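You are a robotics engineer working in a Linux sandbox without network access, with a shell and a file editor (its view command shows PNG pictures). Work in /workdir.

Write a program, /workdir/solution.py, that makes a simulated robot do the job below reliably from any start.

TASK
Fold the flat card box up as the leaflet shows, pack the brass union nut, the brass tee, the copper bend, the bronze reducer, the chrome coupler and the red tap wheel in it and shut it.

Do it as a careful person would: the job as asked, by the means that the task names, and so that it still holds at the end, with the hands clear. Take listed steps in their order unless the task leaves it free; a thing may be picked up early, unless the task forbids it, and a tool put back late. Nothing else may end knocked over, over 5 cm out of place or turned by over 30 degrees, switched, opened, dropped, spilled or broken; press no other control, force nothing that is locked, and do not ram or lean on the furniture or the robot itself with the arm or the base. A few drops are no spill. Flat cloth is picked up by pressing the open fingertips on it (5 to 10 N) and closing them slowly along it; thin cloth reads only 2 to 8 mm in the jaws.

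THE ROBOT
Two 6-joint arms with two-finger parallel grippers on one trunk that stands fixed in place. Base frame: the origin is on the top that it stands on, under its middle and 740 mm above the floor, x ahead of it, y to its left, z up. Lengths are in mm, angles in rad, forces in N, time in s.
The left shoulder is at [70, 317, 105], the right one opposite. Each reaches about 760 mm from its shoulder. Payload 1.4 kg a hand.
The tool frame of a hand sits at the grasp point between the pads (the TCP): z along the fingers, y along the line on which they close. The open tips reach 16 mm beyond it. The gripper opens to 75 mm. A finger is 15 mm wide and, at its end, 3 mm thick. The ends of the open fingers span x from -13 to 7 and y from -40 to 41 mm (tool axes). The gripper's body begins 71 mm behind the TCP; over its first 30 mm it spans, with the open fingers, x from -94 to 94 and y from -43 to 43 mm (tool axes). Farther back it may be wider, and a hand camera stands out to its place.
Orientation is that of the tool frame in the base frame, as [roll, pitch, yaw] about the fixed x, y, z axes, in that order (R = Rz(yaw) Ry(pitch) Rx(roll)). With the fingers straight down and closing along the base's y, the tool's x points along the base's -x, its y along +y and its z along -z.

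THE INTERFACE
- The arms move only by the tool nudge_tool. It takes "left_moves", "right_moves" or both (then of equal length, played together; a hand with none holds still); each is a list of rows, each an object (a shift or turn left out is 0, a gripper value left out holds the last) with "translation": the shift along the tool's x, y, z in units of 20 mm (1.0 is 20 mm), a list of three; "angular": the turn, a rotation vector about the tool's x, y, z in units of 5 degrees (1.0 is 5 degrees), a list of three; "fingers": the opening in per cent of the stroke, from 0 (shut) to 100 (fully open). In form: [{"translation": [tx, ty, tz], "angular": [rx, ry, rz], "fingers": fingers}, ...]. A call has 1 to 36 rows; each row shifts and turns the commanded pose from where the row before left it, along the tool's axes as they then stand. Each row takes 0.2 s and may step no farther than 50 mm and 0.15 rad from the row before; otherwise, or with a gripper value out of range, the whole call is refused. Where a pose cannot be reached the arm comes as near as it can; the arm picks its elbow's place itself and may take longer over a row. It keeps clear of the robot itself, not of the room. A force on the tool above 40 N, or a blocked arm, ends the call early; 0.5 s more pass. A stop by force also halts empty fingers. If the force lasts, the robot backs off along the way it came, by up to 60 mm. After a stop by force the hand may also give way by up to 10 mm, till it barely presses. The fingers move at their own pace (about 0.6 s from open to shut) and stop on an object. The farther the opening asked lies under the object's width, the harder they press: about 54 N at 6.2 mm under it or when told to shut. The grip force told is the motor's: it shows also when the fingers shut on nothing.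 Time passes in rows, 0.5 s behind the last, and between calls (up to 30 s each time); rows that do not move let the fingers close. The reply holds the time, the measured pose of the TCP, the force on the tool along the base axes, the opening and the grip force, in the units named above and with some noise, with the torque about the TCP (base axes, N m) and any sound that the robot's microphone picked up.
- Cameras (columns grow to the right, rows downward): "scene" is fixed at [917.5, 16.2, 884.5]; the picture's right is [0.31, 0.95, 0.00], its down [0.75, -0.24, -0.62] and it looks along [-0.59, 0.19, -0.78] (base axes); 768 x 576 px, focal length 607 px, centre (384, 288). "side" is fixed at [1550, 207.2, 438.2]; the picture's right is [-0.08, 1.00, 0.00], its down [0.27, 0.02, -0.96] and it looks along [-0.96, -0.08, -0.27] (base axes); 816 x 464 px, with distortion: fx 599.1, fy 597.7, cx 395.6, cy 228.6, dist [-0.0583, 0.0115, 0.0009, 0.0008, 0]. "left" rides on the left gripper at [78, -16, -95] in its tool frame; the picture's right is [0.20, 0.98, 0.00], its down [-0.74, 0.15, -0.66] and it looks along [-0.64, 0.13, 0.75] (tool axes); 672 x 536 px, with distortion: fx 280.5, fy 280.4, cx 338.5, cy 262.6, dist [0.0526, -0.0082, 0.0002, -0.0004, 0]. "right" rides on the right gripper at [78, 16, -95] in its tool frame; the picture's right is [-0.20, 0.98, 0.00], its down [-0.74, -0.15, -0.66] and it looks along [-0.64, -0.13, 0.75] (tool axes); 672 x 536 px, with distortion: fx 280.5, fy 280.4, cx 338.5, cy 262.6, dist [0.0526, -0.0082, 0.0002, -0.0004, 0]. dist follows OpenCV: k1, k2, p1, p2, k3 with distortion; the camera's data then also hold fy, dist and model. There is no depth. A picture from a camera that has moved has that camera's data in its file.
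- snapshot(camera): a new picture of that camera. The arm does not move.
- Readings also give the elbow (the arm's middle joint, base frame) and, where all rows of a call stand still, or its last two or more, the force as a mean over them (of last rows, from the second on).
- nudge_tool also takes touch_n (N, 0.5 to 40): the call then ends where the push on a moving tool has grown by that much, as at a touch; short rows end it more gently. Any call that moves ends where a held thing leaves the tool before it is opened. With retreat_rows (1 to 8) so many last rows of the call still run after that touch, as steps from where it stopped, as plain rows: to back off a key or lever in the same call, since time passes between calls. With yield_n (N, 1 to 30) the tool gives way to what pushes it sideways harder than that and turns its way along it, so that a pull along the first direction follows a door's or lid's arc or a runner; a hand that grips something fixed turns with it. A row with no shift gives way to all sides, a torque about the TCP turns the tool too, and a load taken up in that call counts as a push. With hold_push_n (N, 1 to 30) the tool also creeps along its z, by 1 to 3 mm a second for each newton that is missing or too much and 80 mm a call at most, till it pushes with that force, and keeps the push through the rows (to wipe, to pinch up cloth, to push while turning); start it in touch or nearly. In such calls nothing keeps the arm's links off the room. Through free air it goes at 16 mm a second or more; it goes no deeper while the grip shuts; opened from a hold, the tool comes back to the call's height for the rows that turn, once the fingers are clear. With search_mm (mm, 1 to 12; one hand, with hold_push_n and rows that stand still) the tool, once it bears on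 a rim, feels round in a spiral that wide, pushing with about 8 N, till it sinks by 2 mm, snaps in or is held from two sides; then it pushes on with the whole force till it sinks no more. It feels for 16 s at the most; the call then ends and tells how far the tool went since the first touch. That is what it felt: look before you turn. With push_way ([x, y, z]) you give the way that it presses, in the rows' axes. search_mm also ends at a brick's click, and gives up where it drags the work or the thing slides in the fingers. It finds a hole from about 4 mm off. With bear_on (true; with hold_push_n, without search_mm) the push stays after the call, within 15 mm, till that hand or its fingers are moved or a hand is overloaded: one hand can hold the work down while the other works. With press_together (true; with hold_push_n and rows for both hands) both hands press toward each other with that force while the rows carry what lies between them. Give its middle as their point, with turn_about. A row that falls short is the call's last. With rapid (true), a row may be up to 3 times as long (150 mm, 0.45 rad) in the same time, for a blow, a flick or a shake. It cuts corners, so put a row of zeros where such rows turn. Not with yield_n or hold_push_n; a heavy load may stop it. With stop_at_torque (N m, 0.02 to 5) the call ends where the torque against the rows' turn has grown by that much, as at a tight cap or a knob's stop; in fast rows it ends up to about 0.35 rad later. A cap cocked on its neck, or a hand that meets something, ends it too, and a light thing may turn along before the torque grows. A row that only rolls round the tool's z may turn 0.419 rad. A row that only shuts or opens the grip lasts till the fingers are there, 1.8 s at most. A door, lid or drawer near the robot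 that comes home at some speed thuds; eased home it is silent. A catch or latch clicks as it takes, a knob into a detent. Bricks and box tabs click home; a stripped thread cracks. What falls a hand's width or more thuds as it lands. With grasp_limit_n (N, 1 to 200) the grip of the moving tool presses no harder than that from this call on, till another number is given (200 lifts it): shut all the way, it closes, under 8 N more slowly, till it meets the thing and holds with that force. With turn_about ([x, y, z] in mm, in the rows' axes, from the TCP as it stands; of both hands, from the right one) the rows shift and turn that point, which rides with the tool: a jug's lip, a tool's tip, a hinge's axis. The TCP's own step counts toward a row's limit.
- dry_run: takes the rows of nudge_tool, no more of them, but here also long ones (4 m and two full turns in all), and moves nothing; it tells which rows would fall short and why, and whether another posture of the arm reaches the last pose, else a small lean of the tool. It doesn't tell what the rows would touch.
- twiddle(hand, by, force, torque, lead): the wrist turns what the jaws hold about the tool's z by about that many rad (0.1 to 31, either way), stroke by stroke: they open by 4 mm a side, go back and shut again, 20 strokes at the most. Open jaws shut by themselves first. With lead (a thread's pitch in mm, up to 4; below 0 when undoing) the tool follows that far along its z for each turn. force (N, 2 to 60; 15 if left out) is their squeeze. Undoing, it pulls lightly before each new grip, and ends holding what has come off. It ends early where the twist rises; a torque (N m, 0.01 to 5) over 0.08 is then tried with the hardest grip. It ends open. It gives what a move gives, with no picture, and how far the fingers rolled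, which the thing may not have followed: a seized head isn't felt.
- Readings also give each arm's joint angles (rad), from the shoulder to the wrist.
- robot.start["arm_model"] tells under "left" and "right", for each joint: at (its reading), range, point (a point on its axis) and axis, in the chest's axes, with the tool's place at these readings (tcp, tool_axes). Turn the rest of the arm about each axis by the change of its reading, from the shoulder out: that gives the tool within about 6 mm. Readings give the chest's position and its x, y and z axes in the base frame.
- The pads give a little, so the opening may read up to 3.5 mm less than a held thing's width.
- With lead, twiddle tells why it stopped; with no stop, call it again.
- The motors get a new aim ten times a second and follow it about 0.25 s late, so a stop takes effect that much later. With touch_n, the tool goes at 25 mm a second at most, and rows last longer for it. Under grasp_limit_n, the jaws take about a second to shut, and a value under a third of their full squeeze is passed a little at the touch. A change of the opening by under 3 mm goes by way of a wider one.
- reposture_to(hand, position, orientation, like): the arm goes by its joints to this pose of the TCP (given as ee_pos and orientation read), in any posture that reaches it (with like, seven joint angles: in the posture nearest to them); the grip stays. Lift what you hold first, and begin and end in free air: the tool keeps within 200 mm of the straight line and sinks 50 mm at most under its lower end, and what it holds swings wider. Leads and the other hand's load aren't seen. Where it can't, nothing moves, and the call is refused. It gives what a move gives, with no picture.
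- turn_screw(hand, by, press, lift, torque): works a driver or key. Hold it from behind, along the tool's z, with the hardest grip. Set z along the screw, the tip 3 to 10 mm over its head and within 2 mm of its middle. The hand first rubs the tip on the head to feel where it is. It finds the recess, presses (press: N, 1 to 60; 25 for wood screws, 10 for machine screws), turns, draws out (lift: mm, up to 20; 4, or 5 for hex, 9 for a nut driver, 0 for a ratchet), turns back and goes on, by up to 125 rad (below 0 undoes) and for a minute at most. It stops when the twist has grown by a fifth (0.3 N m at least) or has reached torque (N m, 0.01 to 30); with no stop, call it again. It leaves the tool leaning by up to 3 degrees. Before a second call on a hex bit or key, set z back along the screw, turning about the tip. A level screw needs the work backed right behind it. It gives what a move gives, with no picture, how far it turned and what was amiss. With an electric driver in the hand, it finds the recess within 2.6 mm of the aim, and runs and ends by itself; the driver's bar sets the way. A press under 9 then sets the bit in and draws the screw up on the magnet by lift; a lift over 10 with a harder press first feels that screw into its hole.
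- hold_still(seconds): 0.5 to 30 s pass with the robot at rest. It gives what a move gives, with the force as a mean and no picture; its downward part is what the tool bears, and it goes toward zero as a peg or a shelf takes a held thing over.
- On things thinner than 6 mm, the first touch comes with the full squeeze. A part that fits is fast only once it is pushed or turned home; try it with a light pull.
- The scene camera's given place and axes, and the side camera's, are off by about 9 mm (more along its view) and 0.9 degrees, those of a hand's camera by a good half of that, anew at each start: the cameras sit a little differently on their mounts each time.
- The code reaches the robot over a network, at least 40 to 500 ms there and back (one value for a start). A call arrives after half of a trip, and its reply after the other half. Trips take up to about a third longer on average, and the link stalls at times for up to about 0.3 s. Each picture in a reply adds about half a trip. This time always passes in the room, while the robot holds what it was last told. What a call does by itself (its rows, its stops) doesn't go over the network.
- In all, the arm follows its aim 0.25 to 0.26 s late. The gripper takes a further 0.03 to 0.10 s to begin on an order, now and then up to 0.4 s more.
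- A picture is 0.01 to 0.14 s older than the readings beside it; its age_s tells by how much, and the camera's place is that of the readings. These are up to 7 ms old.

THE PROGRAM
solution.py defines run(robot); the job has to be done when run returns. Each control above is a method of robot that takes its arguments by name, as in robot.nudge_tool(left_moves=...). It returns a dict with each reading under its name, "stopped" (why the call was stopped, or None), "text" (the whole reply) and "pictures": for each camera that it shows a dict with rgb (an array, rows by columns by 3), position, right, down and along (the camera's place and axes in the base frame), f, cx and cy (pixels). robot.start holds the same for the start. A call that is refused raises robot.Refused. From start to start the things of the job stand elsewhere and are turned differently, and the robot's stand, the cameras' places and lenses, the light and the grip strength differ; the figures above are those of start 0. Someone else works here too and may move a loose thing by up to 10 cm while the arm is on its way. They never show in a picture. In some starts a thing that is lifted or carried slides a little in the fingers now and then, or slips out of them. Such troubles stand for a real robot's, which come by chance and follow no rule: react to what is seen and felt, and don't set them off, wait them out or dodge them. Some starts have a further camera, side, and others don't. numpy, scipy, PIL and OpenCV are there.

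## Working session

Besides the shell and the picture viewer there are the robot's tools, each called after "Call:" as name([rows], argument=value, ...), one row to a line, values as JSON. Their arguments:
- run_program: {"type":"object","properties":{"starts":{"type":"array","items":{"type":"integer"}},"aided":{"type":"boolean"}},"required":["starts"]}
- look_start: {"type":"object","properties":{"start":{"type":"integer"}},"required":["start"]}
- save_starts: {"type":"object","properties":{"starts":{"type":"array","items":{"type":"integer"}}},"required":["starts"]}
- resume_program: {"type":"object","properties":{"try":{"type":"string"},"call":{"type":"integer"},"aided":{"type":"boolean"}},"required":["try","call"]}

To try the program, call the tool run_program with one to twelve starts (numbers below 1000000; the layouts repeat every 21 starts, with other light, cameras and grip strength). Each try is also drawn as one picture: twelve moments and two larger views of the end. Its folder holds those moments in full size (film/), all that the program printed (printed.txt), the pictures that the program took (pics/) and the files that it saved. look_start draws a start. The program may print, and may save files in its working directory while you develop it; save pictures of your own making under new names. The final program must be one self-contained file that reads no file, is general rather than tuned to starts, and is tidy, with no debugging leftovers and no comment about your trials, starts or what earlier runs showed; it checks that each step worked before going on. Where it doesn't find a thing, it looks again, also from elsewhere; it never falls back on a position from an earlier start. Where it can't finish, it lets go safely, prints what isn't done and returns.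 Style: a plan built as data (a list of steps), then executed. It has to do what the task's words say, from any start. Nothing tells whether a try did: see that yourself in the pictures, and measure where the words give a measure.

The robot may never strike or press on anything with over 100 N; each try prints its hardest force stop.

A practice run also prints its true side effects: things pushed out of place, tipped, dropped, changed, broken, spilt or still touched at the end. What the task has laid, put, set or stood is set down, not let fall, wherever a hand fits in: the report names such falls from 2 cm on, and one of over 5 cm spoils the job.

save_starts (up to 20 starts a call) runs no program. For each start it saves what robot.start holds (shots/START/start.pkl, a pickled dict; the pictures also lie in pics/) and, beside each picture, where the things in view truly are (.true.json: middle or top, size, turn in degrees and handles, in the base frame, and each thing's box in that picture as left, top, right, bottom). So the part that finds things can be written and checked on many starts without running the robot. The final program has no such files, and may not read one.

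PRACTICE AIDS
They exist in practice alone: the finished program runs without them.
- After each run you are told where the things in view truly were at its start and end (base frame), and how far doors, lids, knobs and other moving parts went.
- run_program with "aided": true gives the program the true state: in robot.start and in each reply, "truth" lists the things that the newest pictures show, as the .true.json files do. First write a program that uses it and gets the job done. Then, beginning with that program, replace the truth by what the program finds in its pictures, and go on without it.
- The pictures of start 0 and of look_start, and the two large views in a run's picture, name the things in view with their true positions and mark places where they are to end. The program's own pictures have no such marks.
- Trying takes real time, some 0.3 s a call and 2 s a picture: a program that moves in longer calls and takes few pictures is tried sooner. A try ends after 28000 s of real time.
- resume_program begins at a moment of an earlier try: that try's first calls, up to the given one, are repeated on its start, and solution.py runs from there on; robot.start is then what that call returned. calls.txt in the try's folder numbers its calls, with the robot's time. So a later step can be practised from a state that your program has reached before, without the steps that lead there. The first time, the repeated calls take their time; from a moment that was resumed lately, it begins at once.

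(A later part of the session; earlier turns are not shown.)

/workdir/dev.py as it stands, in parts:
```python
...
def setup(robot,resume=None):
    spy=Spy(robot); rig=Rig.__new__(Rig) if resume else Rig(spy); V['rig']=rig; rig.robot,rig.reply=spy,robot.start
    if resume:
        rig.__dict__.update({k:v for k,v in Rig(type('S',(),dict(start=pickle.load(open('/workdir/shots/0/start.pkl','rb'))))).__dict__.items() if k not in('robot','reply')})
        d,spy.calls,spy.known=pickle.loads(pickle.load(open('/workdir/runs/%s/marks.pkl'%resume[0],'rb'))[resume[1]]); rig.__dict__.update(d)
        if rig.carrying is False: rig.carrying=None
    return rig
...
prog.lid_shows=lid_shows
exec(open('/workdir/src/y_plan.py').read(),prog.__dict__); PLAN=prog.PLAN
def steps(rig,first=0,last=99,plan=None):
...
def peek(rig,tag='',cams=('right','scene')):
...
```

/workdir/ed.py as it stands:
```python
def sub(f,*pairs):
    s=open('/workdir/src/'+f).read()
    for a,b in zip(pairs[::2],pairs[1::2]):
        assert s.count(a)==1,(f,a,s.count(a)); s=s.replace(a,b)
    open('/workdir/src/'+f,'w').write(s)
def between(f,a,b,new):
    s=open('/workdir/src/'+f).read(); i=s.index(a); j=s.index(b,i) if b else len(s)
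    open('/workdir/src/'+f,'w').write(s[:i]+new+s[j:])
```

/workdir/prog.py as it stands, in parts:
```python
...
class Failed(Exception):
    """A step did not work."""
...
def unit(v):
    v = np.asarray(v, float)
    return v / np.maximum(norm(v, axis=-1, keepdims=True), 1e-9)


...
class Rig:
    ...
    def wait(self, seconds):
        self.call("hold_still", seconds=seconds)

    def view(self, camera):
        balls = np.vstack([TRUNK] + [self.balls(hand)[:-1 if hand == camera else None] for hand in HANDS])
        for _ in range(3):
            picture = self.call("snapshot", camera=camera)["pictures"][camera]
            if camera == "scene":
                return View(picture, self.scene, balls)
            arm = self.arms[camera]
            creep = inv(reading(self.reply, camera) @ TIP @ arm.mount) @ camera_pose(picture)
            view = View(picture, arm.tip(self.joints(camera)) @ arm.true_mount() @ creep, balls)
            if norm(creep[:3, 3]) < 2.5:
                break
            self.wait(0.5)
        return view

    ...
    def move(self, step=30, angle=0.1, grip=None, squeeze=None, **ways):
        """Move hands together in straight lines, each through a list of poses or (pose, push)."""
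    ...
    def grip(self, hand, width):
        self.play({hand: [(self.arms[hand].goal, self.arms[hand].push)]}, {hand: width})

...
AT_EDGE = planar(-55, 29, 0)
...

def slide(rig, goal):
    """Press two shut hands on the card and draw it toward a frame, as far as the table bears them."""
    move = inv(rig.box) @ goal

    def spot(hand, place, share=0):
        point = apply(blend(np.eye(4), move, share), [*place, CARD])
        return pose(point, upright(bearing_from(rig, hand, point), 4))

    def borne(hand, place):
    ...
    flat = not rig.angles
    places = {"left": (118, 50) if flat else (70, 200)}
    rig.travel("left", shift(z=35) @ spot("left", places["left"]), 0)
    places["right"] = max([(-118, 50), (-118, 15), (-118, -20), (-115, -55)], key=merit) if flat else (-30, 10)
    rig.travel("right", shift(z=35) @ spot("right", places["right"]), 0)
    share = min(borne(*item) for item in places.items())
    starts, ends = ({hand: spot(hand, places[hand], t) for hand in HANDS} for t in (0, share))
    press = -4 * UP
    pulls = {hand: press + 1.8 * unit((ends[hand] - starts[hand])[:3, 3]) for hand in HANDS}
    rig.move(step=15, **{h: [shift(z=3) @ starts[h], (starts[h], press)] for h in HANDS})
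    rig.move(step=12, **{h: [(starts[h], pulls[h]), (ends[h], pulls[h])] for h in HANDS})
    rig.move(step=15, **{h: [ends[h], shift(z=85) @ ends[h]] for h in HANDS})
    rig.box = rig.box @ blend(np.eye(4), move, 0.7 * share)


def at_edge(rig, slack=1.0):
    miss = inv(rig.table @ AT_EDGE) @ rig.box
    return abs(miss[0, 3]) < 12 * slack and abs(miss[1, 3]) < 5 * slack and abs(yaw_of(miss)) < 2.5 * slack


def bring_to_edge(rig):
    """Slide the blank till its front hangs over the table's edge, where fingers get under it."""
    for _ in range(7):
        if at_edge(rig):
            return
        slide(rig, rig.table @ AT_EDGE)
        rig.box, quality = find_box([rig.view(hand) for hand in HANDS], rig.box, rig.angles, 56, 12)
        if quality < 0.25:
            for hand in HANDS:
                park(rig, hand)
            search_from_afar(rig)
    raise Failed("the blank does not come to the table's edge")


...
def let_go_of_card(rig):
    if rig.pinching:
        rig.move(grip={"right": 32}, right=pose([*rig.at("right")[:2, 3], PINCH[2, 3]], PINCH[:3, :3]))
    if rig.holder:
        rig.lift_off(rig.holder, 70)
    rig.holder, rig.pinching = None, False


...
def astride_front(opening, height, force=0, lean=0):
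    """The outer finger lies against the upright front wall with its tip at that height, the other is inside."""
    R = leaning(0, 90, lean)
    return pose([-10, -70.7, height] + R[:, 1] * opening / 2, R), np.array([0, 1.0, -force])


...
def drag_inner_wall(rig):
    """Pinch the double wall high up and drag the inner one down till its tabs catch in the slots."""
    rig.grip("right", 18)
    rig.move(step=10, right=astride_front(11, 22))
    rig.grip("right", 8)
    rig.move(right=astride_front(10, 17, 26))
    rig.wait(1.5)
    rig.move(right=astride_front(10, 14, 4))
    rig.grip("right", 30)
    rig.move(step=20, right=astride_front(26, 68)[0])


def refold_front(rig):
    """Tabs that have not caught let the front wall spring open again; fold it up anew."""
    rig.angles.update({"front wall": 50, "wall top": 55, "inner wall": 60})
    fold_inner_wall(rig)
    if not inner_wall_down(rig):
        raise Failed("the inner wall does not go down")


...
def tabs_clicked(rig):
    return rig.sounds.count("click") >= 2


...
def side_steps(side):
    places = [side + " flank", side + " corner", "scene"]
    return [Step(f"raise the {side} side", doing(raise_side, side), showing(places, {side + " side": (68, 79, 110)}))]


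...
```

View /workdir/v/a.png

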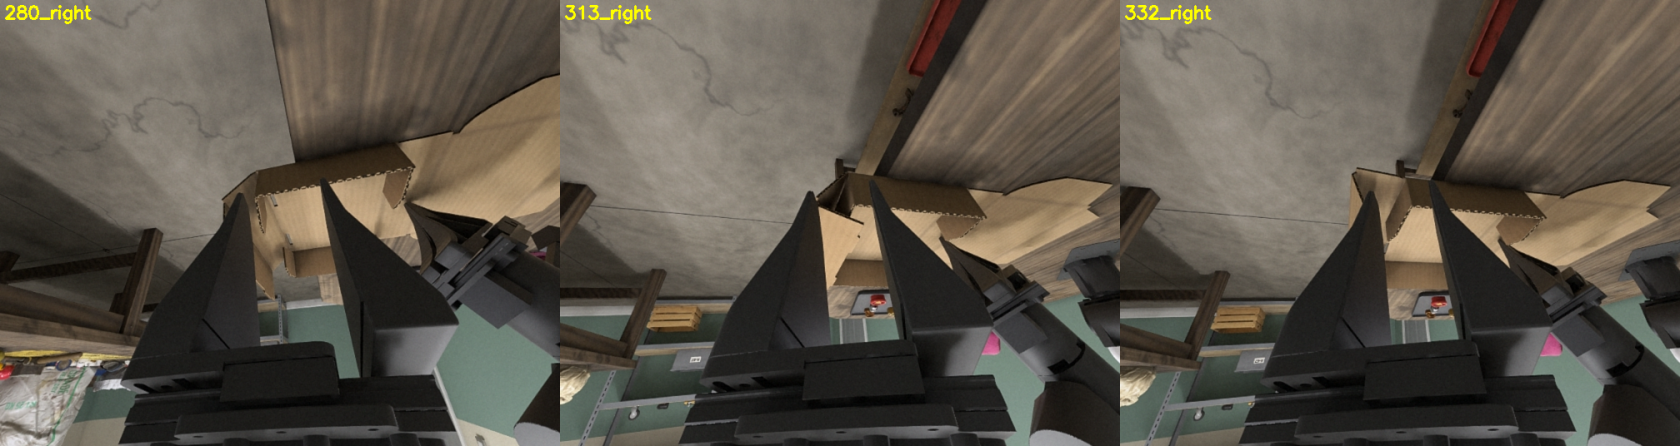

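```bash
cd /workdir; cat > /tmp/e.py <<'EOF'
import sys; sys.path.insert(0,'/workdir')
from ed import sub
sub('h_walls.py',
'''    rig.grip("right", 18)
    rig.move(step=10, right=astride_front(11, 22))
    rig.grip("right", 8)
    rig.move(right=astride_front(10, 17, 26))
    rig.wait(1.5)
    rig.move(right=astride_front(10, 14, 4))
''','''    for _ in range(3):
        rig.grip("right", 18)
        rig.move(step=10, right=astride_front(11, 22))
        rig.grip("right", 8)
        rig.move(right=astride_front(10, 17, 26))
        rig.wait(1.5)
        rig.move(right=astride_front(10, 14, 4))
        if tabs_clicked(rig):
            break
''',
'''    rig.angles.update({"front wall": 50, "wall top": 55, "inner wall": 60})
''','''    rig.angles.update({"front wall": 42, "wall top": 52, "inner wall": 60, "left side": 80, "right side": 80})
    let_go_of_card(rig)
''')
sub('y_plan.py','(68, 79, 110)','(73, 79, 110)')
sub('f_blank.py','def slide(rig, goal):','def slide(rig, goal, pull):',
'press + 1.8 * unit(','press + pull * unit(',
'''    for _ in range(7):
        if at_edge(rig):
            return
        slide(rig, rig.table @ AT_EDGE)
''','''    for pull in (1.8, 1.8, 1.8, 1.8, 3, 3, 3):
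        if at_edge(rig):
            return
        slide(rig, rig.table @ AT_EDGE, pull)
''')
EOF
python3 /tmp/e.py; python3 build.py; grep -n "slide(" prog.py
cat > solution.py <<'EOF'
import sys,os; sys.path.insert(0,'/workdir')
from dev import *
import prog
def run(robot):
    V['lenient']=False; V['verbose']=False
    keep=sys.stdout; sys.stdout=open('dev.txt','w',buffering=1)
    try:
        rig=setup(robot); s=os.getcwd()[-4:]
        short={'4007':3,'4012':4,'4001':3,'4004':4}.get(s); kind=s in ('4001','4004','4010','4019')
        follow=rig.follow; did=[]
        def follow2(hand,stages,*a):
            if V['step']==short and not did:
                did.append(1); follow(hand,stages[:5],*a); raise Failed('injected')
            follow(hand,stages,*a)
        rig.follow=follow2
        steps(rig,0,14); del rig.follow
        if V['step']<13: return
        print('KIND',kind)
        real=prog.drag_inner_wall; n=[0]; grip=rig.grip
        def drag(rig):
            n[0]+=1
            if n[0]>1 or not kind:
                def grip2(hand,w):
                    if w>10: peek(rig,'before opening %d'%w)
                    grip(hand,w)
                rig.grip=grip2
                try: real(rig)
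                finally: del rig.grip
                peek(rig,'after drag'); return
            rig.grip('right',30)
            peek(rig,'opened')
            rig.move(step=20,right=astride_front(26,68)[0])
            peek(rig,'after sabotage')
        prog.drag_inner_wall=drag
        roll=prog.roll_inner_wall
        def roll2(rig):
            peek(rig,'before roll'); roll(rig); peek(rig,'after roll')
        prog.roll_inner_wall=roll2
        steps(rig,14,15)
        peek(rig,'end')
    finally: sys.stdout=keep
EOF
sed -i 's/^    d={k:v for k,v in rig.__dict__.items() if k not in(.robot.,.reply.,.sightings.,.overviews.)}/    d={k:v for k,v in rig.__dict__.items() if k not in("robot","reply","sightings","overviews","follow","grip")}/' dev.py; grep -n '"follow"' dev.py | wc -l
```

```text
1047:def slide(rig, goal, pull):
1090:        slide(rig, rig.table @ AT_EDGE, pull)
1
```

Call:
run_program(starts=[4007,4012,4013,4044,4050,4001,4004,4010,4019], aided=true)

```text
start 4007: the program ran to its end; ended at 593 s after 309 calls; force stops 0; side effects: carton back is still touched; picture: runs/099_start4007/film.png
truly, at the start (base frame, mm): flat card box middle [188.0, 17.0, 2.0], turned 52.0 degrees; brass union nut middle [513.0, 264.0, 12.0], turned 176.0 degrees; flat card box inside top [187.0, 18.0, 3.0], turned 52.0 degrees; brass tee middle [451.0, 270.0, 14.0], turned 176.0 degrees; copper bend middle [381.0, 274.0, 13.0], turned 176.0 degrees; bronze reducer middle [507.0, 194.0, 14.0], turned 176.0 degrees; chrome coupler middle [445.0, 199.0, 14.0], turned 176.0 degrees; red tap wheel middle [384.0, 204.0, 13.0], turned 176.0 degrees; fittings tray middle [448.0, 231.0, 6.0], turned 176.0 degrees; pink t-shirt middle [255.0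, 416.0, 35.0], its own corners (two of the hem, then the upper outer ends) [[309.0, 356.0, 2.0], [243.0, 397.0, 1.0], [313.0, 498.0, 1.0], [247.0, 322.0, 3.0]], the middle of its top edge [228.0, 519.0, 2.0], 17% lying open; flat card box right side middle [262.0, 110.0, 2.0], turned to 0.0 degrees (shut 90.0, open 0.0); flat card box inner wall middle [300.0, -72.0, 2.0], turned to 0.0 degrees (shut 90.0, open 0.0); flat card box right back ear middle [191.0, 167.0, 2.0], turned to 0.0 degrees (shut 90.0, open 0.0); flat card box right front ear middle [336.0, 52.0, 2.0], turned to -0.0 degrees (shut 90.0, open 0.0); flat card box left front ear middle [188.0, -135.0, 2.0], turned to -0.0 degrees (shut 90.0, open 0.0); flat card box wall top middle [280.0, -56.0, 2.0], turned to -0.0 degrees (shut 90.0, open 0.0)
truly, at the end (base frame, mm): flat card box middle [349.0, -43.0, 2.0], turned 49.0 degrees; brass union nut middle [513.0, 265.0, 12.0], turned 175.0 degrees; flat card box inside top [348.0, -42.0, 3.0], turned 49.0 degrees; brass tee middle [451.0, 272.0, 14.0], turned 175.0 degrees; copper bend middle [381.0, 276.0, 13.0], turned 175.0 degrees; bronze reducer middle [507.0, 195.0, 14.0], turned 175.0 degrees; chrome coupler middle [445.0, 201.0, 14.0], turned 175.0 degrees; red tap wheel middle [384.0, 206.0, 13.0], turned 175.0 degrees; flat card box back wall middle [280.0, 17.0, 1.0], turned to -0.1 degrees (shut 90.0, open 0.0); flat card box lid middle [215.0, 74.0, 2.0], turned to 1.0 degrees (shut 90.0, open 0.0); flat card box right back ear middle [350.0, 52.0, 24.0], turned to 98.4 degrees (shut 90.0, open 0.0); flat card box left back ear middle [255.0, -56.0, 24.0], turned to 98.7 degrees (shut 90.0, open 0.0); flat card box left front ear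 middle [354.0, -138.0, 24.0], turned to 89.6 degrees (shut 90.0, open 0.0); flat card box right lid wing middle [285.0, 158.0, 3.0], turned to 0.1 degrees (shut 90.0, open 0.0); flat card box left lid wing middle [141.0, -6.0, 3.0], turned to 0.2 degrees (shut 90.0, open 0.0); flat card box left side middle [285.0, -116.0, 24.0], turned to 89.2 degrees (shut 90.0, open 0.0)
truly, parts that move: flat card box right side turns from 90 (shut) to 0 (open) degrees: 0 at the start, 0 to 136.2 on the way, 75.8 at the end; flat card box inner wall turns from 90 (shut) to 0 (open) degrees: 0 at the start, 0 to 110.3 on the way, 88.5 at the end; flat card box right back ear turns from 90 (shut) to 0 (open) degrees: 0 at the start, -1.2 to 172 on the way, 98.4 at the end; flat card box right front ear turns from 90 (shut) to 0 (open) degrees: -0 at the start, -3.6 to 151 on the way, 89.6 at the end; flat card box left front ear turns from 90 (shut) to 0 (open) degrees: -0 at the start, -0 to 144 on the way, 89.6 at the end; flat card box wall top turns from 90 (shut) to 0 (open) degrees: -0 at the start, -0 to 98.9 on the way, 90.6 at the end; flat card box front wall turns from 90 (shut) to 0 (open) degrees: -0 at the start, -0.6 to 92.7 on the way, 89.3 at the end; flat card box right lid wing turns from 90 (shut) to 0 (open) degrees: 0 at the start, 0 to 0.1 on the way, 0.1 at the end

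start 4012: the program ran to its end; ended at 515 s after 302 calls; force stops 0; side effects: carton back is still touched; picture: runs/099_start4012/film.png
truly, at the start (base frame, mm): flat card box middle [272.0, 98.0, 2.0], turned 25.0 degrees; brass union nut middle [571.0, 439.0, 12.0], turned -113.0 degrees; flat card box inside top [271.0, 99.0, 3.0], turned 25.0 degrees; brass tee middle [546.0, 382.0, 14.0], turned -113.0 degrees; copper bend middle [520.0, 317.0, 13.0], turned -113.0 degrees; bronze reducer middle [636.0, 412.0, 14.0], turned -113.0 degrees; chrome coupler middle [612.0, 354.0, 14.0], turned -113.0 degrees; red tap wheel middle [588.0, 297.0, 13.0], turned -113.0 degrees; pink t-shirt middle [357.0, 529.0, 32.0], its own corners (two of the hem, then the upper outer ends) [[415.0, 462.0, 2.0], [348.0, 504.0, 1.0], [419.0, 604.0, 1.0], [353.0, 428.0, 3.0]], the middle of its top edge [334.0, 625.0, 2.0], 17% lying open; flat card box lid flap middle [161.0, 333.0, 2.0], turned to 0.0 degrees (shut 90.0, open 0.0); flat card box inner wall middle [333.0, -32.0, 2.0], turned to 0.0 degrees (shut 90.0, open 0.0); flat card box wall top middle [322.0, -9.0, 2.0], turned to -0.0 degrees (shut 90.0, open 0.0); flat card box right lid wing middle [293.0, 308.0, 2.0], turned to 0.0 degrees (shut 90.0, open 0.0); flat card box left front ear middle [205.0, -38.0, 2.0], turned to -0.0 degrees (shut 90.0, open 0.0); flat card box front wall middle [311.0, 15.0, 2.0], turned to -0.0 degrees (shut 90.0, open 0.0); flat card box lid middle [196.0, 259.0, 2.0], turned to -0.0 degrees (shut 90.0, open 0.0)
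truly, at the end (base frame, mm): flat card box middle [346.0, -42.0, 2.0], turned 46.0 degrees; brass union nut middle [571.0, 439.0, 12.0], turned -113.0 degrees; flat card box inside top [345.0, -41.0, 3.0], turned 46.0 degrees; brass tee middle [546.0, 382.0, 14.0], turned -113.0 degrees; copper bend middle [520.0, 317.0, 13.0], turned -113.0 degrees; bronze reducer middle [636.0, 412.0, 14.0], turned -113.0 degrees; chrome coupler middle [612.0, 354.0, 14.0], turned -113.0 degrees; red tap wheel middle [588.0, 297.0, 13.0], turned -113.0 degrees; flat card box back wall middle [280.0, 22.0, 1.0], turned to -0.1 degrees (shut 90.0, open 0.0); flat card box lid middle [218.0, 81.0, 3.0], turned to 1.4 degrees (shut 90.0, open 0.0); flat card box left back ear middle [252.0, -51.0, 24.0], turned to 97.9 degrees (shut 90.0, open 0.0); flat card box right back ear middle [350.0, 54.0, 24.0], turned to 95.8 degrees (shut 90.0, open 0.0); flat card box left front ear middle [347.0, -137.0, 24.0], turned to 89.6 degrees (shut 90.0, open 0.0); flat card box left lid wing middle [140.0, 5.0, 3.0], turned to 0.4 degrees (shut 90.0, open 0.0); flat card box right lid wing middle [291.0, 162.0, 3.0], turned to 0.1 degrees (shut 90.0, open 0.0); flat card box left side middle [280.0, -112.0, 24.0], turned to 89.2 degrees (shut 90.0, open 0.0)
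truly, parts that move: flat card box lid flap turns from 90 (shut) to 0 (open) degrees: 0 at the start, 0 to 0 on the way, 0 at the end; flat card box inner wall turns from 90 (shut) to 0 (open) degrees: 0 at the start, 0 to 109 on the way, 88.6 at the end; flat card box wall top turns from 90 (shut) to 0 (open) degrees: -0 at the start, -0 to 98.5 on the way, 90.5 at the end; flat card box right lid wing turns from 90 (shut) to 0 (open) degrees: 0 at the start, 0 to 0.1 on the way, 0.1 at the end; flat card box left front ear turns from 90 (shut) to 0 (open) degrees: -0 at the start, -8.6 to 146.7 on the way, 89.6 at the end; flat card box front wall turns from 90 (shut) to 0 (open) degrees: -0 at the start, -1 to 91.9 on the way, 89.3 at the end; flat card box lid turns from 90 (shut) to 0 (open) degrees: -0 at the start, -0 to 3.3 on the way, 1.4 at the end; flat card box right front ear turns from 90 (shut) to 0 (open) degrees: -0 at the start, -1.3 to 149.5 on the way, 89.6 at the end

start 4013: the program ran to its end; ended at 501 s after 283 calls; force stops 0; side effects: carton back is still touched; picture: runs/099_start4013/film.png
truly, at the start (base frame, mm): flat card box middle [251.0, 76.0, 2.0], turned 38.0 degrees; brass union nut middle [429.0, 251.0, 12.0], turned -39.0 degrees; flat card box inside top [250.0, 77.0, 3.0], turned 38.0 degrees; brass tee middle [476.0, 211.0, 14.0], turned -39.0 degrees; copper bend middle [531.0, 168.0, 13.0], turned -39.0 degrees; bronze reducer middle [473.0, 306.0, 14.0], turned -39.0 degrees; chrome coupler middle [521.0, 267.0, 14.0], turned -39.0 degrees; red tap wheel middle [569.0, 228.0, 13.0], turned -39.0 degrees; fittings tray middle [501.0, 242.0, 6.0], turned -39.0 degrees; flat card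 box right back ear middle [289.0, 221.0, 2.0], turned to 0.0 degrees (shut 90.0, open 0.0); flat card box right side middle [345.0, 149.0, 2.0], turned to 0.0 degrees (shut 90.0, open 0.0); flat card box right lid wing middle [226.0, 285.0, 2.0], turned to 0.0 degrees (shut 90.0, open 0.0); pink t-shirt middle [326.0, 487.0, 35.0], its own corners (two of the hem, then the upper outer ends) [[380.0, 427.0, 2.0], [313.0, 468.0, 1.0], [384.0, 568.0, 1.0], [317.0, 393.0, 3.0]], the middle of its top edge [298.0, 589.0, 2.0], 17% lying open; flat card box right front ear middle [403.0, 74.0, 2.0], turned to -0.0 degrees (shut 90.0, open 0.0); flat card box back wall middle [195.0, 148.0, 2.0], turned to -0.0 degrees (shut 90.0, open 0.0); flat card box inner wall middle [339.0, -37.0, 2.0], turned to 0.0 degrees (shut 90.0, open 0.0)
truly, at the end (base frame, mm): flat card box middle [349.0, -43.0, 2.0], turned 46.0 degrees; brass union nut middle [429.0, 251.0, 12.0], turned -39.0 degrees; flat card box inside top [348.0, -42.0, 3.0], turned 46.0 degrees; brass tee middle [476.0, 211.0, 14.0], turned -39.0 degrees; copper bend middle [531.0, 168.0, 13.0], turned -39.0 degrees; bronze reducer middle [473.0, 306.0, 14.0], turned -39.0 degrees; chrome coupler middle [521.0, 267.0, 14.0], turned -39.0 degrees; red tap wheel middle [569.0, 228.0, 13.0], turned -39.0 degrees; flat card box back wall middle [283.0, 20.0, 1.0], turned to -0.1 degrees (shut 90.0, open 0.0); flat card box lid middle [221.0, 81.0, 3.0], turned to 1.3 degrees (shut 90.0, open 0.0); flat card box left back ear middle [255.0, -52.0, 24.0], turned to 98.4 degrees (shut 90.0, open 0.0); flat card box right back ear middle [354.0, 51.0, 24.0], turned to 97.0 degrees (shut 90.0, open 0.0); flat card box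 left front ear middle [349.0, -138.0, 24.0], turned to 89.6 degrees (shut 90.0, open 0.0); flat card box left lid wing middle [144.0, 5.0, 3.0], turned to 0.2 degrees (shut 90.0, open 0.0); flat card box right lid wing middle [295.0, 161.0, 3.0], turned to 0.0 degrees (shut 90.0, open 0.0); flat card box left side middle [282.0, -113.0, 24.0], turned to 89.2 degrees (shut 90.0, open 0.0)
truly, parts that move: flat card box right back ear turns from 90 (shut) to 0 (open) degrees: 0 at the start, -1.2 to 172 on the way, 97 at the end; flat card box right side turns from 90 (shut) to 0 (open) degrees: 0 at the start, 0 to 134.9 on the way, 75.5 at the end; flat card box right lid wing turns from 90 (shut) to 0 (open) degrees: 0 at the start, 0 to 0 on the way, 0 at the end; flat card box right front ear turns from 90 (shut) to 0 (open) degrees: -0 at the start, -1.3 to 148.6 on the way, 89.6 at the end; flat card box back wall turns from 90 (shut) to 0 (open) degrees: -0 at the start, -3.7 to 1.2 on the way, -0.1 at the end; flat card box inner wall turns from 90 (shut) to 0 (open) degrees: 0 at the start, 0 to 109.3 on the way, 88.6 at the end; flat card box wall top turns from 90 (shut) to 0 (open) degrees: -0 at the start, -0 to 98.3 on the way, 90.5 at the end; flat card box lid turns from 90 (shut) to 0 (open) degrees: -0 at the start, -0 to 2.6 on the way, 1.3 at the end

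start 4044: the program ran to its end; ended at 495 s after 287 calls; force stops 0; side effects: carton back is still touched; picture: runs/099_start4044/film.png
truly, at the start (base frame, mm): flat card box middle [245.0, 79.0, 2.0], turned 12.0 degrees; brass union nut middle [471.0, 332.0, 12.0], turned -20.0 degrees; flat card box inside top [245.0, 81.0, 3.0], turned 12.0 degrees; brass tee middle [529.0, 310.0, 14.0], turned -20.0 degrees; copper bend middle [596.0, 287.0, 13.0], turned -20.0 degrees; bronze reducer middle [495.0, 398.0, 14.0], turned -20.0 degrees; chrome coupler middle [554.0, 377.0, 14.0], turned -20.0 degrees; red tap wheel middle [612.0, 356.0, 13.0], turned -20.0 degrees; pink t-shirt middle [325.0, 488.0, 35.0], its own corners (two of the hem, then the upper outer ends) [[380.0, 427.0, 2.0], [313.0, 468.0, 1.0], [384.0, 568.0, 1.0], [317.0, 393.0, 3.0]], the middle of its top edge [298.0, 589.0, 2.0], 17% lying open; flat card box inner wall middle [276.0, -61.0, 2.0], turned to 0.0 degrees (shut 90.0, open 0.0); flat card box lid flap middle [190.0, 333.0, 2.0], turned to 0.0 degrees (shut 90.0, open 0.0); flat card box wall top middle [271.0, -36.0, 2.0], turned to -0.0 degrees (shut 90.0, open 0.0); flat card box right front ear middle [382.0, 12.0, 2.0], turned to -0.0 degrees (shut 90.0, open 0.0); flat card box front wall middle [265.0, -11.0, 2.0], turned to -0.0 degrees (shut 90.0, open 0.0); flat card box left front ear middle [149.0, -39.0, 2.0], turned to -0.0 degrees (shut 90.0, open 0.0); flat card box right lid wing middle [313.0, 279.0, 2.0], turned to 0.0 degrees (shut 90.0, open 0.0)
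truly, at the end (base frame, mm): flat card box middle [338.0, -55.0, 2.0], turned 43.0 degrees; brass union nut middle [471.0, 332.0, 12.0], turned -20.0 degrees; flat card box inside top [337.0, -53.0, 3.0], turned 43.0 degrees; brass tee middle [529.0, 310.0, 14.0], turned -20.0 degrees; copper bend middle [596.0, 287.0, 13.0], turned -20.0 degrees; bronze reducer middle [495.0, 398.0, 14.0], turned -20.0 degrees; chrome coupler middle [554.0, 377.0, 14.0], turned -20.0 degrees; red tap wheel middle [612.0, 356.0, 13.0], turned -20.0 degrees; flat card box back wall middle [275.0, 12.0, 1.0], turned to -0.1 degrees (shut 90.0, open 0.0); flat card box lid middle [215.0, 75.0, 3.0], turned to 1.2 degrees (shut 90.0, open 0.0); flat card box left back ear middle [243.0, -59.0, 24.0], turned to 98.1 degrees (shut 90.0, open 0.0); flat card box right back ear middle [347.0, 40.0, 24.0], turned to 96.9 degrees (shut 90.0, open 0.0); flat card box left front ear middle [333.0, -149.0, 24.0], turned to 89.6 degrees (shut 90.0, open 0.0); flat card box left lid wing middle [134.0, 2.0, 3.0], turned to 0.1 degrees (shut 90.0, open 0.0); flat card box right lid wing middle [293.0, 152.0, 3.0], turned to 0.3 degrees (shut 90.0, open 0.0); flat card box left side middle [267.0, -121.0, 24.0], turned to 89.1 degrees (shut 90.0, open 0.0)
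truly, parts that move: flat card box inner wall turns from 90 (shut) to 0 (open) degrees: 0 at the start, 0 to 109.6 on the way, 90.1 at the end; flat card box lid flap turns from 90 (shut) to 0 (open) degrees: 0 at the start, 0 to 0 on the way, -0 at the end; flat card box wall top turns from 90 (shut) to 0 (open) degrees: -0 at the start, -0 to 98.5 on the way, 89 at the end; flat card box right front ear turns from 90 (shut) to 0 (open) degrees: -0 at the start, -2.2 to 149.9 on the way, 89.6 at the end; flat card box front wall turns from 90 (shut) to 0 (open) degrees: -0 at the start, -0.5 to 91.9 on the way, 89.3 at the end; flat card box left front ear turns from 90 (shut) to 0 (open) degrees: -0 at the start, -12.6 to 147 on the way, 89.6 at the end; flat card box right lid wing turns from 90 (shut) to 0 (open) degrees: 0 at the start, 0 to 0.3 on the way, 0.3 at the end; flat card box right side turns from 90 (shut) to 0 (open) degrees: 0 at the start, 0 to 135.4 on the way, 75.5 at the end

start 4050: the program ran to its end; ended at 460 s after 276 calls; force stops 0; side effects: carton back is still touched; picture: runs/099_start4050/film.png
truly, at the start (base frame, mm): flat card box middle [220.0, 119.0, 2.0], turned 37.0 degrees; brass union nut middle [555.0, 228.0, 12.0], turned 120.0 degrees; flat card box inside top [219.0, 120.0, 3.0], turned 37.0 degrees; brass tee middle [525.0, 283.0, 14.0], turned 120.0 degrees; copper bend middle [489.0, 343.0, 13.0], turned 120.0 degrees; bronze reducer middle [494.0, 193.0, 14.0], turned 120.0 degrees; chrome coupler middle [463.0, 247.0, 14.0], turned 120.0 degrees; red tap wheel middle [432.0, 301.0, 13.0], turned 120.0 degrees; fittings tray middle [491.0, 263.0, 6.0], turned 120.0 degrees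; flat card box right side middle [316.0, 190.0, 2.0], turned to 0.0 degrees (shut 90.0, open 0.0); flat card box right back ear middle [261.0, 263.0, 2.0], turned to 0.0 degrees (shut 90.0, open 0.0); flat card box right front ear middle [372.0, 114.0, 2.0], turned to -0.0 degrees (shut 90.0, open 0.0); flat card box right lid wing middle [199.0, 329.0, 2.0], turned to 0.0 degrees (shut 90.0, open 0.0); pink t-shirt middle [361.0, 522.0, 35.0], its own corners (two of the hem, then the upper outer ends) [[415.0, 462.0, 2.0], [349.0, 503.0, 1.0], [419.0, 604.0, 1.0], [353.0, 428.0, 3.0]], the middle of its top edge [334.0, 625.0, 2.0], 17% lying open; flat card box back wall middle [165.0, 193.0, 2.0], turned to -0.0 degrees (shut 90.0, open 0.0); flat card box front wall middle [275.0, 45.0, 2.0], turned to -0.0 degrees (shut 90.0, open 0.0)
truly, at the end (base frame, mm): flat card box middle [338.0, -50.0, 2.0], turned 44.0 degrees; brass union nut middle [555.0, 228.0, 12.0], turned 120.0 degrees; flat card box inside top [337.0, -49.0, 3.0], turned 44.0 degrees; brass tee middle [525.0, 283.0, 14.0], turned 120.0 degrees; copper bend middle [489.0, 343.0, 13.0], turned 120.0 degrees; bronze reducer middle [494.0, 193.0, 14.0], turned 120.0 degrees; chrome coupler middle [463.0, 247.0, 14.0], turned 120.0 degrees; red tap wheel middle [432.0, 301.0, 13.0], turned 120.0 degrees; flat card box back wall middle [275.0, 16.0, 1.0], turned to -0.1 degrees (shut 90.0, open 0.0); flat card box lid middle [215.0, 78.0, 3.0], turned to 1.4 degrees (shut 90.0, open 0.0); flat card box left back ear middle [243.0, -55.0, 24.0], turned to 97.0 degrees (shut 90.0, open 0.0); flat card box right back ear middle [346.0, 44.0, 24.0], turned to 96.6 degrees (shut 90.0, open 0.0);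 flat card box left lid wing middle [134.0, 4.0, 3.0], turned to 0.0 degrees (shut 90.0, open 0.0); flat card box left front ear middle [335.0, -145.0, 24.0], turned to 89.6 degrees (shut 90.0, open 0.0); flat card box right lid wing middle [291.0, 155.0, 3.0], turned to 0.1 degrees (shut 90.0, open 0.0); flat card box left side middle [269.0, -118.0, 24.0], turned to 89.2 degrees (shut 90.0, open 0.0)
truly, parts that move: flat card box right side turns from 90 (shut) to 0 (open) degrees: 0 at the start, 0 to 136.1 on the way, 76.7 at the end; flat card box right back ear turns from 90 (shut) to 0 (open) degrees: 0 at the start, -1.2 to 172 on the way, 96.6 at the end; flat card box right front ear turns from 90 (shut) to 0 (open) degrees: -0 at the start, -3.4 to 149.2 on the way, 89.6 at the end; flat card box right lid wing turns from 90 (shut) to 0 (open) degrees: 0 at the start, 0 to 0.1 on the way, 0.1 at the end; flat card box back wall turns from 90 (shut) to 0 (open) degrees: -0 at the start, -2.9 to 1.3 on the way, -0.1 at the end; flat card box front wall turns from 90 (shut) to 0 (open) degrees: -0 at the start, -0.4 to 92 on the way, 89.3 at the end; flat card box inner wall turns from 90 (shut) to 0 (open) degrees: 0 at the start, 0 to 108.8 on the way, 88.3 at the end; flat card box lid turns from 90 (shut) to 0 (open) degrees: -0 at the start, -0 to 2.2 on the way, 1.4 at the end

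start 4001: the program ran to its end; ended at 616 s after 377 calls; force stops 0; side effects: carton back is still touched; picture: runs/099_start4001/film.png
truly, at the start (base frame, mm): flat card box middle [245.0, 71.0, 2.0], turned 38.0 degrees; brass union nut middle [503.0, 412.0, 12.0], turned -74.0 degrees; flat card box inside top [243.0, 72.0, 3.0], turned 38.0 degrees; brass tee middle [518.0, 352.0, 14.0], turned -74.0 degrees; copper bend middle [538.0, 285.0, 13.0], turned -75.0 degrees; bronze reducer middle [570.0, 431.0, 14.0], turned -74.0 degrees; chrome coupler middle [587.0, 371.0, 14.0], turned -74.0 degrees; red tap wheel middle [604.0, 311.0, 13.0], turned -74.0 degrees; pink t-shirt middle [314.0, 495.0, 32.0], its own corners (two of the hem, then the upper outer ends) [[379.0, 426.0, 2.0], [313.0, 468.0, 1.0], [385.0, 569.0, 1.0], [317.0, 393.0, 3.0]], the middle of its top edge [299.0, 590.0, 2.0], 18% lying open; flat card box inner wall middle [332.0, -43.0, 2.0], turned to 0.0 degrees (shut 90.0, open 0.0); flat card box wall top middle [317.0, -22.0, 2.0], turned to -0.0 degrees (shut 90.0, open 0.0); flat card box left front ear middle [208.0, -77.0, 2.0], turned to -0.0 degrees (shut 90.0, open 0.0); flat card box front wall middle [301.0, -2.0, 2.0], turned to -0.0 degrees (shut 90.0, open 0.0); flat card box right lid wing middle [220.0, 280.0, 2.0], turned to 0.0 degrees (shut 90.0, open 0.0); flat card box lid flap middle [85.0, 276.0, 2.0], turned to 0.0 degrees (shut 90.0, open 0.0); flat card box right front ear middle [396.0, 69.0, 2.0], turned to -0.0 degrees (shut 90.0, open 0.0)
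truly, at the end (base frame, mm): flat card box middle [342.0, -50.0, 2.0], turned 47.0 degrees; brass union nut middle [503.0, 412.0, 12.0], turned -74.0 degrees; flat card box inside top [341.0, -49.0, 3.0], turned 47.0 degrees; brass tee middle [518.0, 352.0, 14.0], turned -74.0 degrees; copper bend middle [538.0, 285.0, 13.0], turned -75.0 degrees; bronze reducer middle [570.0, 431.0, 14.0], turned -74.0 degrees; chrome coupler middle [587.0, 371.0, 14.0], turned -74.0 degrees; red tap wheel middle [604.0, 311.0, 13.0], turned -74.0 degrees; flat card box back wall middle [275.0, 12.0, 1.0], turned to -0.1 degrees (shut 90.0, open 0.0); flat card box lid middle [211.0, 71.0, 3.0], turned to 1.3 degrees (shut 90.0, open 0.0); flat card box right back ear middle [345.0, 45.0, 24.0], turned to 96.7 degrees (shut 90.0, open 0.0); flat card box left back ear middle [247.0, -60.0, 24.0], turned to 97.6 degrees (shut 90.0, open 0.0); flat card box left front ear middle [344.0, -145.0, 24.0], turned to 89.6 degrees (shut 90.0, open 0.0); flat card box right lid wing middle [283.0, 153.0, 3.0], turned to 0.2 degrees (shut 90.0, open 0.0); flat card box left lid wing middle [135.0, -7.0, 3.0], turned to 0.2 degrees (shut 90.0, open 0.0); flat card box left side middle [276.0, -121.0, 24.0], turned to 89.2 degrees (shut 90.0, open 0.0)
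truly, parts that move: flat card box inner wall turns from 90 (shut) to 0 (open) degrees: 0 at the start, 0 to 109.7 on the way, 88.8 at the end; flat card box wall top turns from 90 (shut) to 0 (open) degrees: -0 at the start, -0 to 98.2 on the way, 90.3 at the end; flat card box left front ear turns from 90 (shut) to 0 (open) degrees: -0 at the start, -2.5 to 148.7 on the way, 89.6 at the end; flat card box front wall turns from 90 (shut) to 0 (open) degrees: -0 at the start, -0.3 to 91.7 on the way, 89.3 at the end; flat card box right lid wing turns from 90 (shut) to 0 (open) degrees: 0 at the start, 0 to 0.2 on the way, 0.2 at the end; flat card box lid flap turns from 90 (shut) to 0 (open) degrees: 0 at the start, 0 to 0.1 on the way, 0.1 at the end; flat card box right front ear turns from 90 (shut) to 0 (open) degrees: -0 at the start, -2.3 to 150.3 on the way, 89.6 at the end; flat card box left side turns from 90 (shut) to 0 (open) degrees: 0 at the start, 0 to 135.6 on the way, 89.2 at the end

start 4004: the program ran to its end; ended at 487 s after 299 calls; force stops 0; side effects: carton back is still touched; picture: runs/099_start4004/film.png
truly, at the start (base frame, mm): flat card box middle [202.0, 58.0, 2.0], turned 33.0 degrees; brass union nut middle [416.0, 238.0, 12.0], turned -37.0 degrees; flat card box inside top [201.0, 60.0, 3.0], turned 33.0 degrees; brass tee middle [465.0, 200.0, 14.0], turned -37.0 degrees; copper bend middle [521.0, 159.0, 13.0], turned -37.0 degrees; bronze reducer middle [459.0, 294.0, 14.0], turned -37.0 degrees; chrome coupler middle [508.0, 257.0, 14.0], turned -37.0 degrees; red tap wheel middle [557.0, 219.0, 13.0], turned -37.0 degrees; fittings tray middle [489.0, 231.0, 6.0], turned -37.0 degrees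; flat card box right back ear middle [253.0, 199.0, 2.0], turned to 0.0 degrees (shut 90.0, open 0.0); pink t-shirt middle [326.0, 487.0, 35.0], its own corners (two of the hem, then the upper outer ends) [[380.0, 427.0, 2.0], [313.0, 468.0, 1.0], [384.0, 568.0, 1.0], [317.0, 393.0, 3.0]], the middle of its top edge [298.0, 589.0, 2.0], 17% lying open; flat card box right side middle [303.0, 122.0, 2.0], turned to 0.0 degrees (shut 90.0, open 0.0); flat card box right lid wing middle [196.0, 269.0, 2.0], turned to 0.0 degrees (shut 90.0, open 0.0); flat card box right front ear middle [353.0, 43.0, 2.0], turned to -0.0 degrees (shut 90.0, open 0.0); flat card box inner wall middle [279.0, -62.0, 2.0], turned to 0.0 degrees (shut 90.0, open 0.0); flat card box wall top middle [266.0, -41.0, 2.0], turned to -0.0 degrees (shut 90.0, open 0.0)
truly, at the end (base frame, mm): flat card box middle [341.0, -48.0, 2.0], turned 44.0 degrees; brass union nut middle [416.0, 238.0, 12.0], turned -37.0 degrees; flat card box inside top [340.0, -47.0, 3.0], turned 44.0 degrees; brass tee middle [465.0, 200.0, 14.0], turned -37.0 degrees; copper bend middle [521.0, 159.0, 13.0], turned -37.0 degrees; bronze reducer middle [459.0, 294.0, 14.0], turned -37.0 degrees; chrome coupler middle [508.0, 257.0, 14.0], turned -37.0 degrees; red tap wheel middle [557.0, 219.0, 13.0], turned -37.0 degrees; flat card box back wall middle [277.0, 18.0, 1.0], turned to -0.1 degrees (shut 90.0, open 0.0); flat card box lid middle [217.0, 80.0, 3.0], turned to 1.4 degrees (shut 90.0, open 0.0); flat card box left back ear middle [246.0, -53.0, 24.0], turned to 97.2 degrees (shut 90.0, open 0.0); flat card box right back ear middle [349.0, 47.0, 24.0], turned to 96.0 degrees (shut 90.0, open 0.0); flat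 card box left front ear middle [338.0, -143.0, 24.0], turned to 89.6 degrees (shut 90.0, open 0.0); flat card box left lid wing middle [137.0, 6.0, 3.0], turned to 0.0 degrees (shut 90.0, open 0.0); flat card box right lid wing middle [294.0, 157.0, 3.0], turned to 0.0 degrees (shut 90.0, open 0.0); flat card box left side middle [271.0, -116.0, 24.0], turned to 89.2 degrees (shut 90.0, open 0.0)
truly, parts that move: flat card box right back ear turns from 90 (shut) to 0 (open) degrees: 0 at the start, -1.4 to 172 on the way, 96 at the end; flat card box right side turns from 90 (shut) to 0 (open) degrees: 0 at the start, 0 to 135 on the way, 75.7 at the end; flat card box right lid wing turns from 90 (shut) to 0 (open) degrees: 0 at the start, 0 to 0.1 on the way, 0 at the end; flat card box right front ear turns from 90 (shut) to 0 (open) degrees: -0 at the start, -1.4 to 149.4 on the way, 89.6 at the end; flat card box inner wall turns from 90 (shut) to 0 (open) degrees: 0 at the start, 0 to 109.3 on the way, 88.5 at the end; flat card box wall top turns from 90 (shut) to 0 (open) degrees: -0 at the start, -0 to 97.5 on the way, 90.6 at the end; flat card box front wall turns from 90 (shut) to 0 (open) degrees: -0 at the start, -0.5 to 92.2 on the way, 89.3 at the end; flat card box lid turns from 90 (shut) to 0 (open) degrees: -0 at the start, -0 to 1.8 on the way, 1.4 at the end

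start 4010: the program ran to its end; ended at 670 s after 342 calls; force stops 1, the hardest at 40 N; side effects: carton back is still touched; picture: runs/099_start4010/film.png
truly, at the start (base frame, mm): flat card box middle [230.0, 86.0, 2.0], turned 68.0 degrees; brass union nut middle [473.0, 368.0, 12.0], turned -78.0 degrees; flat card box inside top [228.0, 87.0, 3.0], turned 68.0 degrees; brass tee middle [484.0, 307.0, 14.0], turned -78.0 degrees; copper bend middle [500.0, 238.0, 13.0], turned -78.0 degrees; bronze reducer middle [541.0, 382.0, 14.0], turned -78.0 degrees; chrome coupler middle [554.0, 321.0, 14.0], turned -78.0 degrees; red tap wheel middle [567.0, 261.0, 13.0], turned -78.0 degrees; pink t-shirt middle [323.0, 491.0, 33.0], its own corners (two of the hem, then the upper outer ends) [[380.0, 426.0, 2.0], [313.0, 468.0, 1.0], [384.0, 568.0, 1.0], [317.0, 393.0, 3.0]], the middle of its top edge [299.0, 590.0, 2.0], 17% lying open; flat card box left front ear middle [272.0, -60.0, 2.0], turned to -0.0 degrees (shut 90.0, open 0.0); flat card box right lid wing middle [104.0, 255.0, 2.0], turned to 0.0 degrees (shut 90.0, open 0.0); flat card box right back ear middle [191.0, 231.0, 2.0], turned to 0.0 degrees (shut 90.0, open 0.0); flat card box inner wall middle [362.0, 32.0, 2.0], turned to 0.0 degrees (shut 90.0, open 0.0); flat card box wall top middle [339.0, 42.0, 2.0], turned to -0.0 degrees (shut 90.0, open 0.0); flat card box left side middle [185.0, -24.0, 2.0], turned to 0.0 degrees (shut 90.0, open 0.0); flat card box right side middle [275.0, 196.0, 2.0], turned to 0.0 degrees (shut 90.0, open 0.0)
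truly, at the end (base frame, mm): flat card box middle [350.0, -41.0, 2.0], turned 49.0 degrees; brass union nut middle [473.0, 368.0, 12.0], turned -78.0 degrees; flat card box inside top [349.0, -40.0, 3.0], turned 49.0 degrees; brass tee middle [484.0, 307.0, 14.0], turned -78.0 degrees; copper bend middle [500.0, 238.0, 13.0], turned -78.0 degrees; bronze reducer middle [541.0, 382.0, 14.0], turned -78.0 degrees; chrome coupler middle [554.0, 321.0, 14.0], turned -78.0 degrees; red tap wheel middle [567.0, 261.0, 13.0], turned -78.0 degrees; flat card box back wall middle [281.0, 19.0, 1.0], turned to -0.1 degrees (shut 90.0, open 0.0); flat card box lid middle [215.0, 75.0, 2.0], turned to 0.9 degrees (shut 90.0, open 0.0); flat card box right back ear middle [350.0, 54.0, 24.0], turned to 98.1 degrees (shut 90.0, open 0.0); flat card box left back ear middle [257.0, -55.0, 24.0], turned to 98.9 degrees (shut 90.0, open 0.0); flat card box left front ear middle [355.0, -136.0, 24.0], turned to 89.6 degrees (shut 90.0, open 0.0); flat card box right lid wing middle [285.0, 160.0, 2.0], turned to 0.1 degrees (shut 90.0, open 0.0); flat card box left side middle [287.0, -114.0, 24.0], turned to 89.2 degrees (shut 90.0, open 0.0); flat card box left lid wing middle [142.0, -5.0, 2.0], turned to 0.4 degrees (shut 90.0, open 0.0)
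truly, parts that move: flat card box left front ear turns from 90 (shut) to 0 (open) degrees: -0 at the start, -1.8 to 144.6 on the way, 89.6 at the end; flat card box right lid wing turns from 90 (shut) to 0 (open) degrees: 0 at the start, 0 to 0.1 on the way, 0.1 at the end; flat card box right back ear turns from 90 (shut) to 0 (open) degrees: 0 at the start, -1.2 to 172 on the way, 98.1 at the end; flat card box inner wall turns from 90 (shut) to 0 (open) degrees: 0 at the start, 0 to 108.9 on the way, 88.9 at the end; flat card box wall top turns from 90 (shut) to 0 (open) degrees: -0 at the start, -0 to 97.5 on the way, 90.2 at the end; flat card box left side turns from 90 (shut) to 0 (open) degrees: 0 at the start, 0 to 135.2 on the way, 89.2 at the end; flat card box right side turns from 90 (shut) to 0 (open) degrees: 0 at the start, 0 to 135.6 on the way, 78.6 at the end; flat card box front wall turns from 90 (shut) to 0 (open) degrees: -0 at the start, -0.6 to 91.9 on the way, 89.3 at the end

start 4019: the program ran to its end; ended at 465 s after 284 calls; force stops 0; side effects: carton back is still touched; picture: runs/099_start4019/film.png
truly, at the start (base frame, mm): flat card box middle [207.0, 99.0, 2.0], turned 24.0 degrees; brass union nut middle [535.0, 226.0, 12.0], turned 146.0 degrees; flat card box inside top [206.0, 100.0, 3.0], turned 24.0 degrees; brass tee middle [484.0, 262.0, 14.0], turned 146.0 degrees; copper bend middle [425.0, 299.0, 13.0], turned 146.0 degrees; bronze reducer middle [496.0, 168.0, 14.0], turned 146.0 degrees; chrome coupler middle [444.0, 202.0, 14.0], turned 146.0 degrees; red tap wheel middle [393.0, 237.0, 13.0], turned 146.0 degrees; fittings tray middle [462.0, 229.0, 6.0], turned 146.0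 degrees; flat card box right back ear middle [279.0, 230.0, 2.0], turned to 0.0 degrees (shut 90.0, open 0.0); flat card box right lid wing middle [234.0, 308.0, 2.0], turned to 0.0 degrees (shut 90.0, open 0.0); flat card box right side middle [316.0, 147.0, 2.0], turned to 0.0 degrees (shut 90.0, open 0.0); pink t-shirt middle [326.0, 487.0, 35.0], its own corners (two of the hem, then the upper outer ends) [[380.0, 427.0, 2.0], [313.0, 468.0, 1.0], [384.0, 568.0, 1.0], [317.0, 393.0, 3.0]], the middle of its top edge [298.0, 589.0, 2.0], 17% lying open; flat card box right front ear middle [354.0, 60.0, 2.0], turned to -0.0 degrees (shut 90.0, open 0.0); flat card box back wall middle [170.0, 183.0, 2.0], turned to -0.0 degrees (shut 90.0, open 0.0); flat card box lid middle [135.0, 262.0, 2.0], turned to -0.0 degrees (shut 90.0, open 0.0)
truly, at the end (base frame, mm): flat card box middle [348.0, -36.0, 2.0], turned 46.0 degrees; brass union nut middle [535.0, 226.0, 12.0], turned 146.0 degrees; flat card box inside top [347.0, -35.0, 3.0], turned 46.0 degrees; brass tee middle [484.0, 262.0, 14.0], turned 146.0 degrees; copper bend middle [425.0, 299.0, 13.0], turned 146.0 degrees; bronze reducer middle [496.0, 168.0, 14.0], turned 146.0 degrees; chrome coupler middle [444.0, 202.0, 14.0], turned 146.0 degrees; red tap wheel middle [393.0, 237.0, 13.0], turned 146.0 degrees; flat card box back wall middle [283.0, 28.0, 1.0], turned to -0.1 degrees (shut 90.0, open 0.0); flat card box lid middle [221.0, 89.0, 3.0], turned to 1.2 degrees (shut 90.0, open 0.0); flat card box left back ear middle [254.0, -43.0, 24.0], turned to 97.1 degrees (shut 90.0, open 0.0); flat card box right back ear middle [353.0, 60.0, 24.0], turned to 94.5 degrees (shut 90.0, open 0.0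); flat card box left front ear middle [348.0, -131.0, 24.0], turned to 89.6 degrees (shut 90.0, open 0.0); flat card box left lid wing middle [143.0, 13.0, 3.0], turned to 0.1 degrees (shut 90.0, open 0.0); flat card box right lid wing middle [295.0, 169.0, 3.0], turned to 0.0 degrees (shut 90.0, open 0.0); flat card box left side middle [281.0, -105.0, 24.0], turned to 89.2 degrees (shut 90.0, open 0.0)
truly, parts that move: flat card box right back ear turns from 90 (shut) to 0 (open) degrees: 0 at the start, -1.1 to 171.3 on the way, 94.5 at the end; flat card box right lid wing turns from 90 (shut) to 0 (open) degrees: 0 at the start, 0 to 0 on the way, 0 at the end; flat card box right side turns from 90 (shut) to 0 (open) degrees: 0 at the start, 0 to 136.1 on the way, 76.2 at the end; flat card box right front ear turns from 90 (shut) to 0 (open) degrees: -0 at the start, -3.4 to 147.4 on the way, 89.6 at the end; flat card box back wall turns from 90 (shut) to 0 (open) degrees: -0 at the start, -1.3 to 1 on the way, -0.1 at the end; flat card box lid turns from 90 (shut) to 0 (open) degrees: -0 at the start, -0 to 1.2 on the way, 1.2 at the end; flat card box inner wall turns from 90 (shut) to 0 (open) degrees: 0 at the start, 0 to 108.6 on the way, 88.7 at the end; flat card box lid flap turns from 90 (shut) to 0 (open) degrees: 0 at the start, 0 to 0 on the way, 0 at the end
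```

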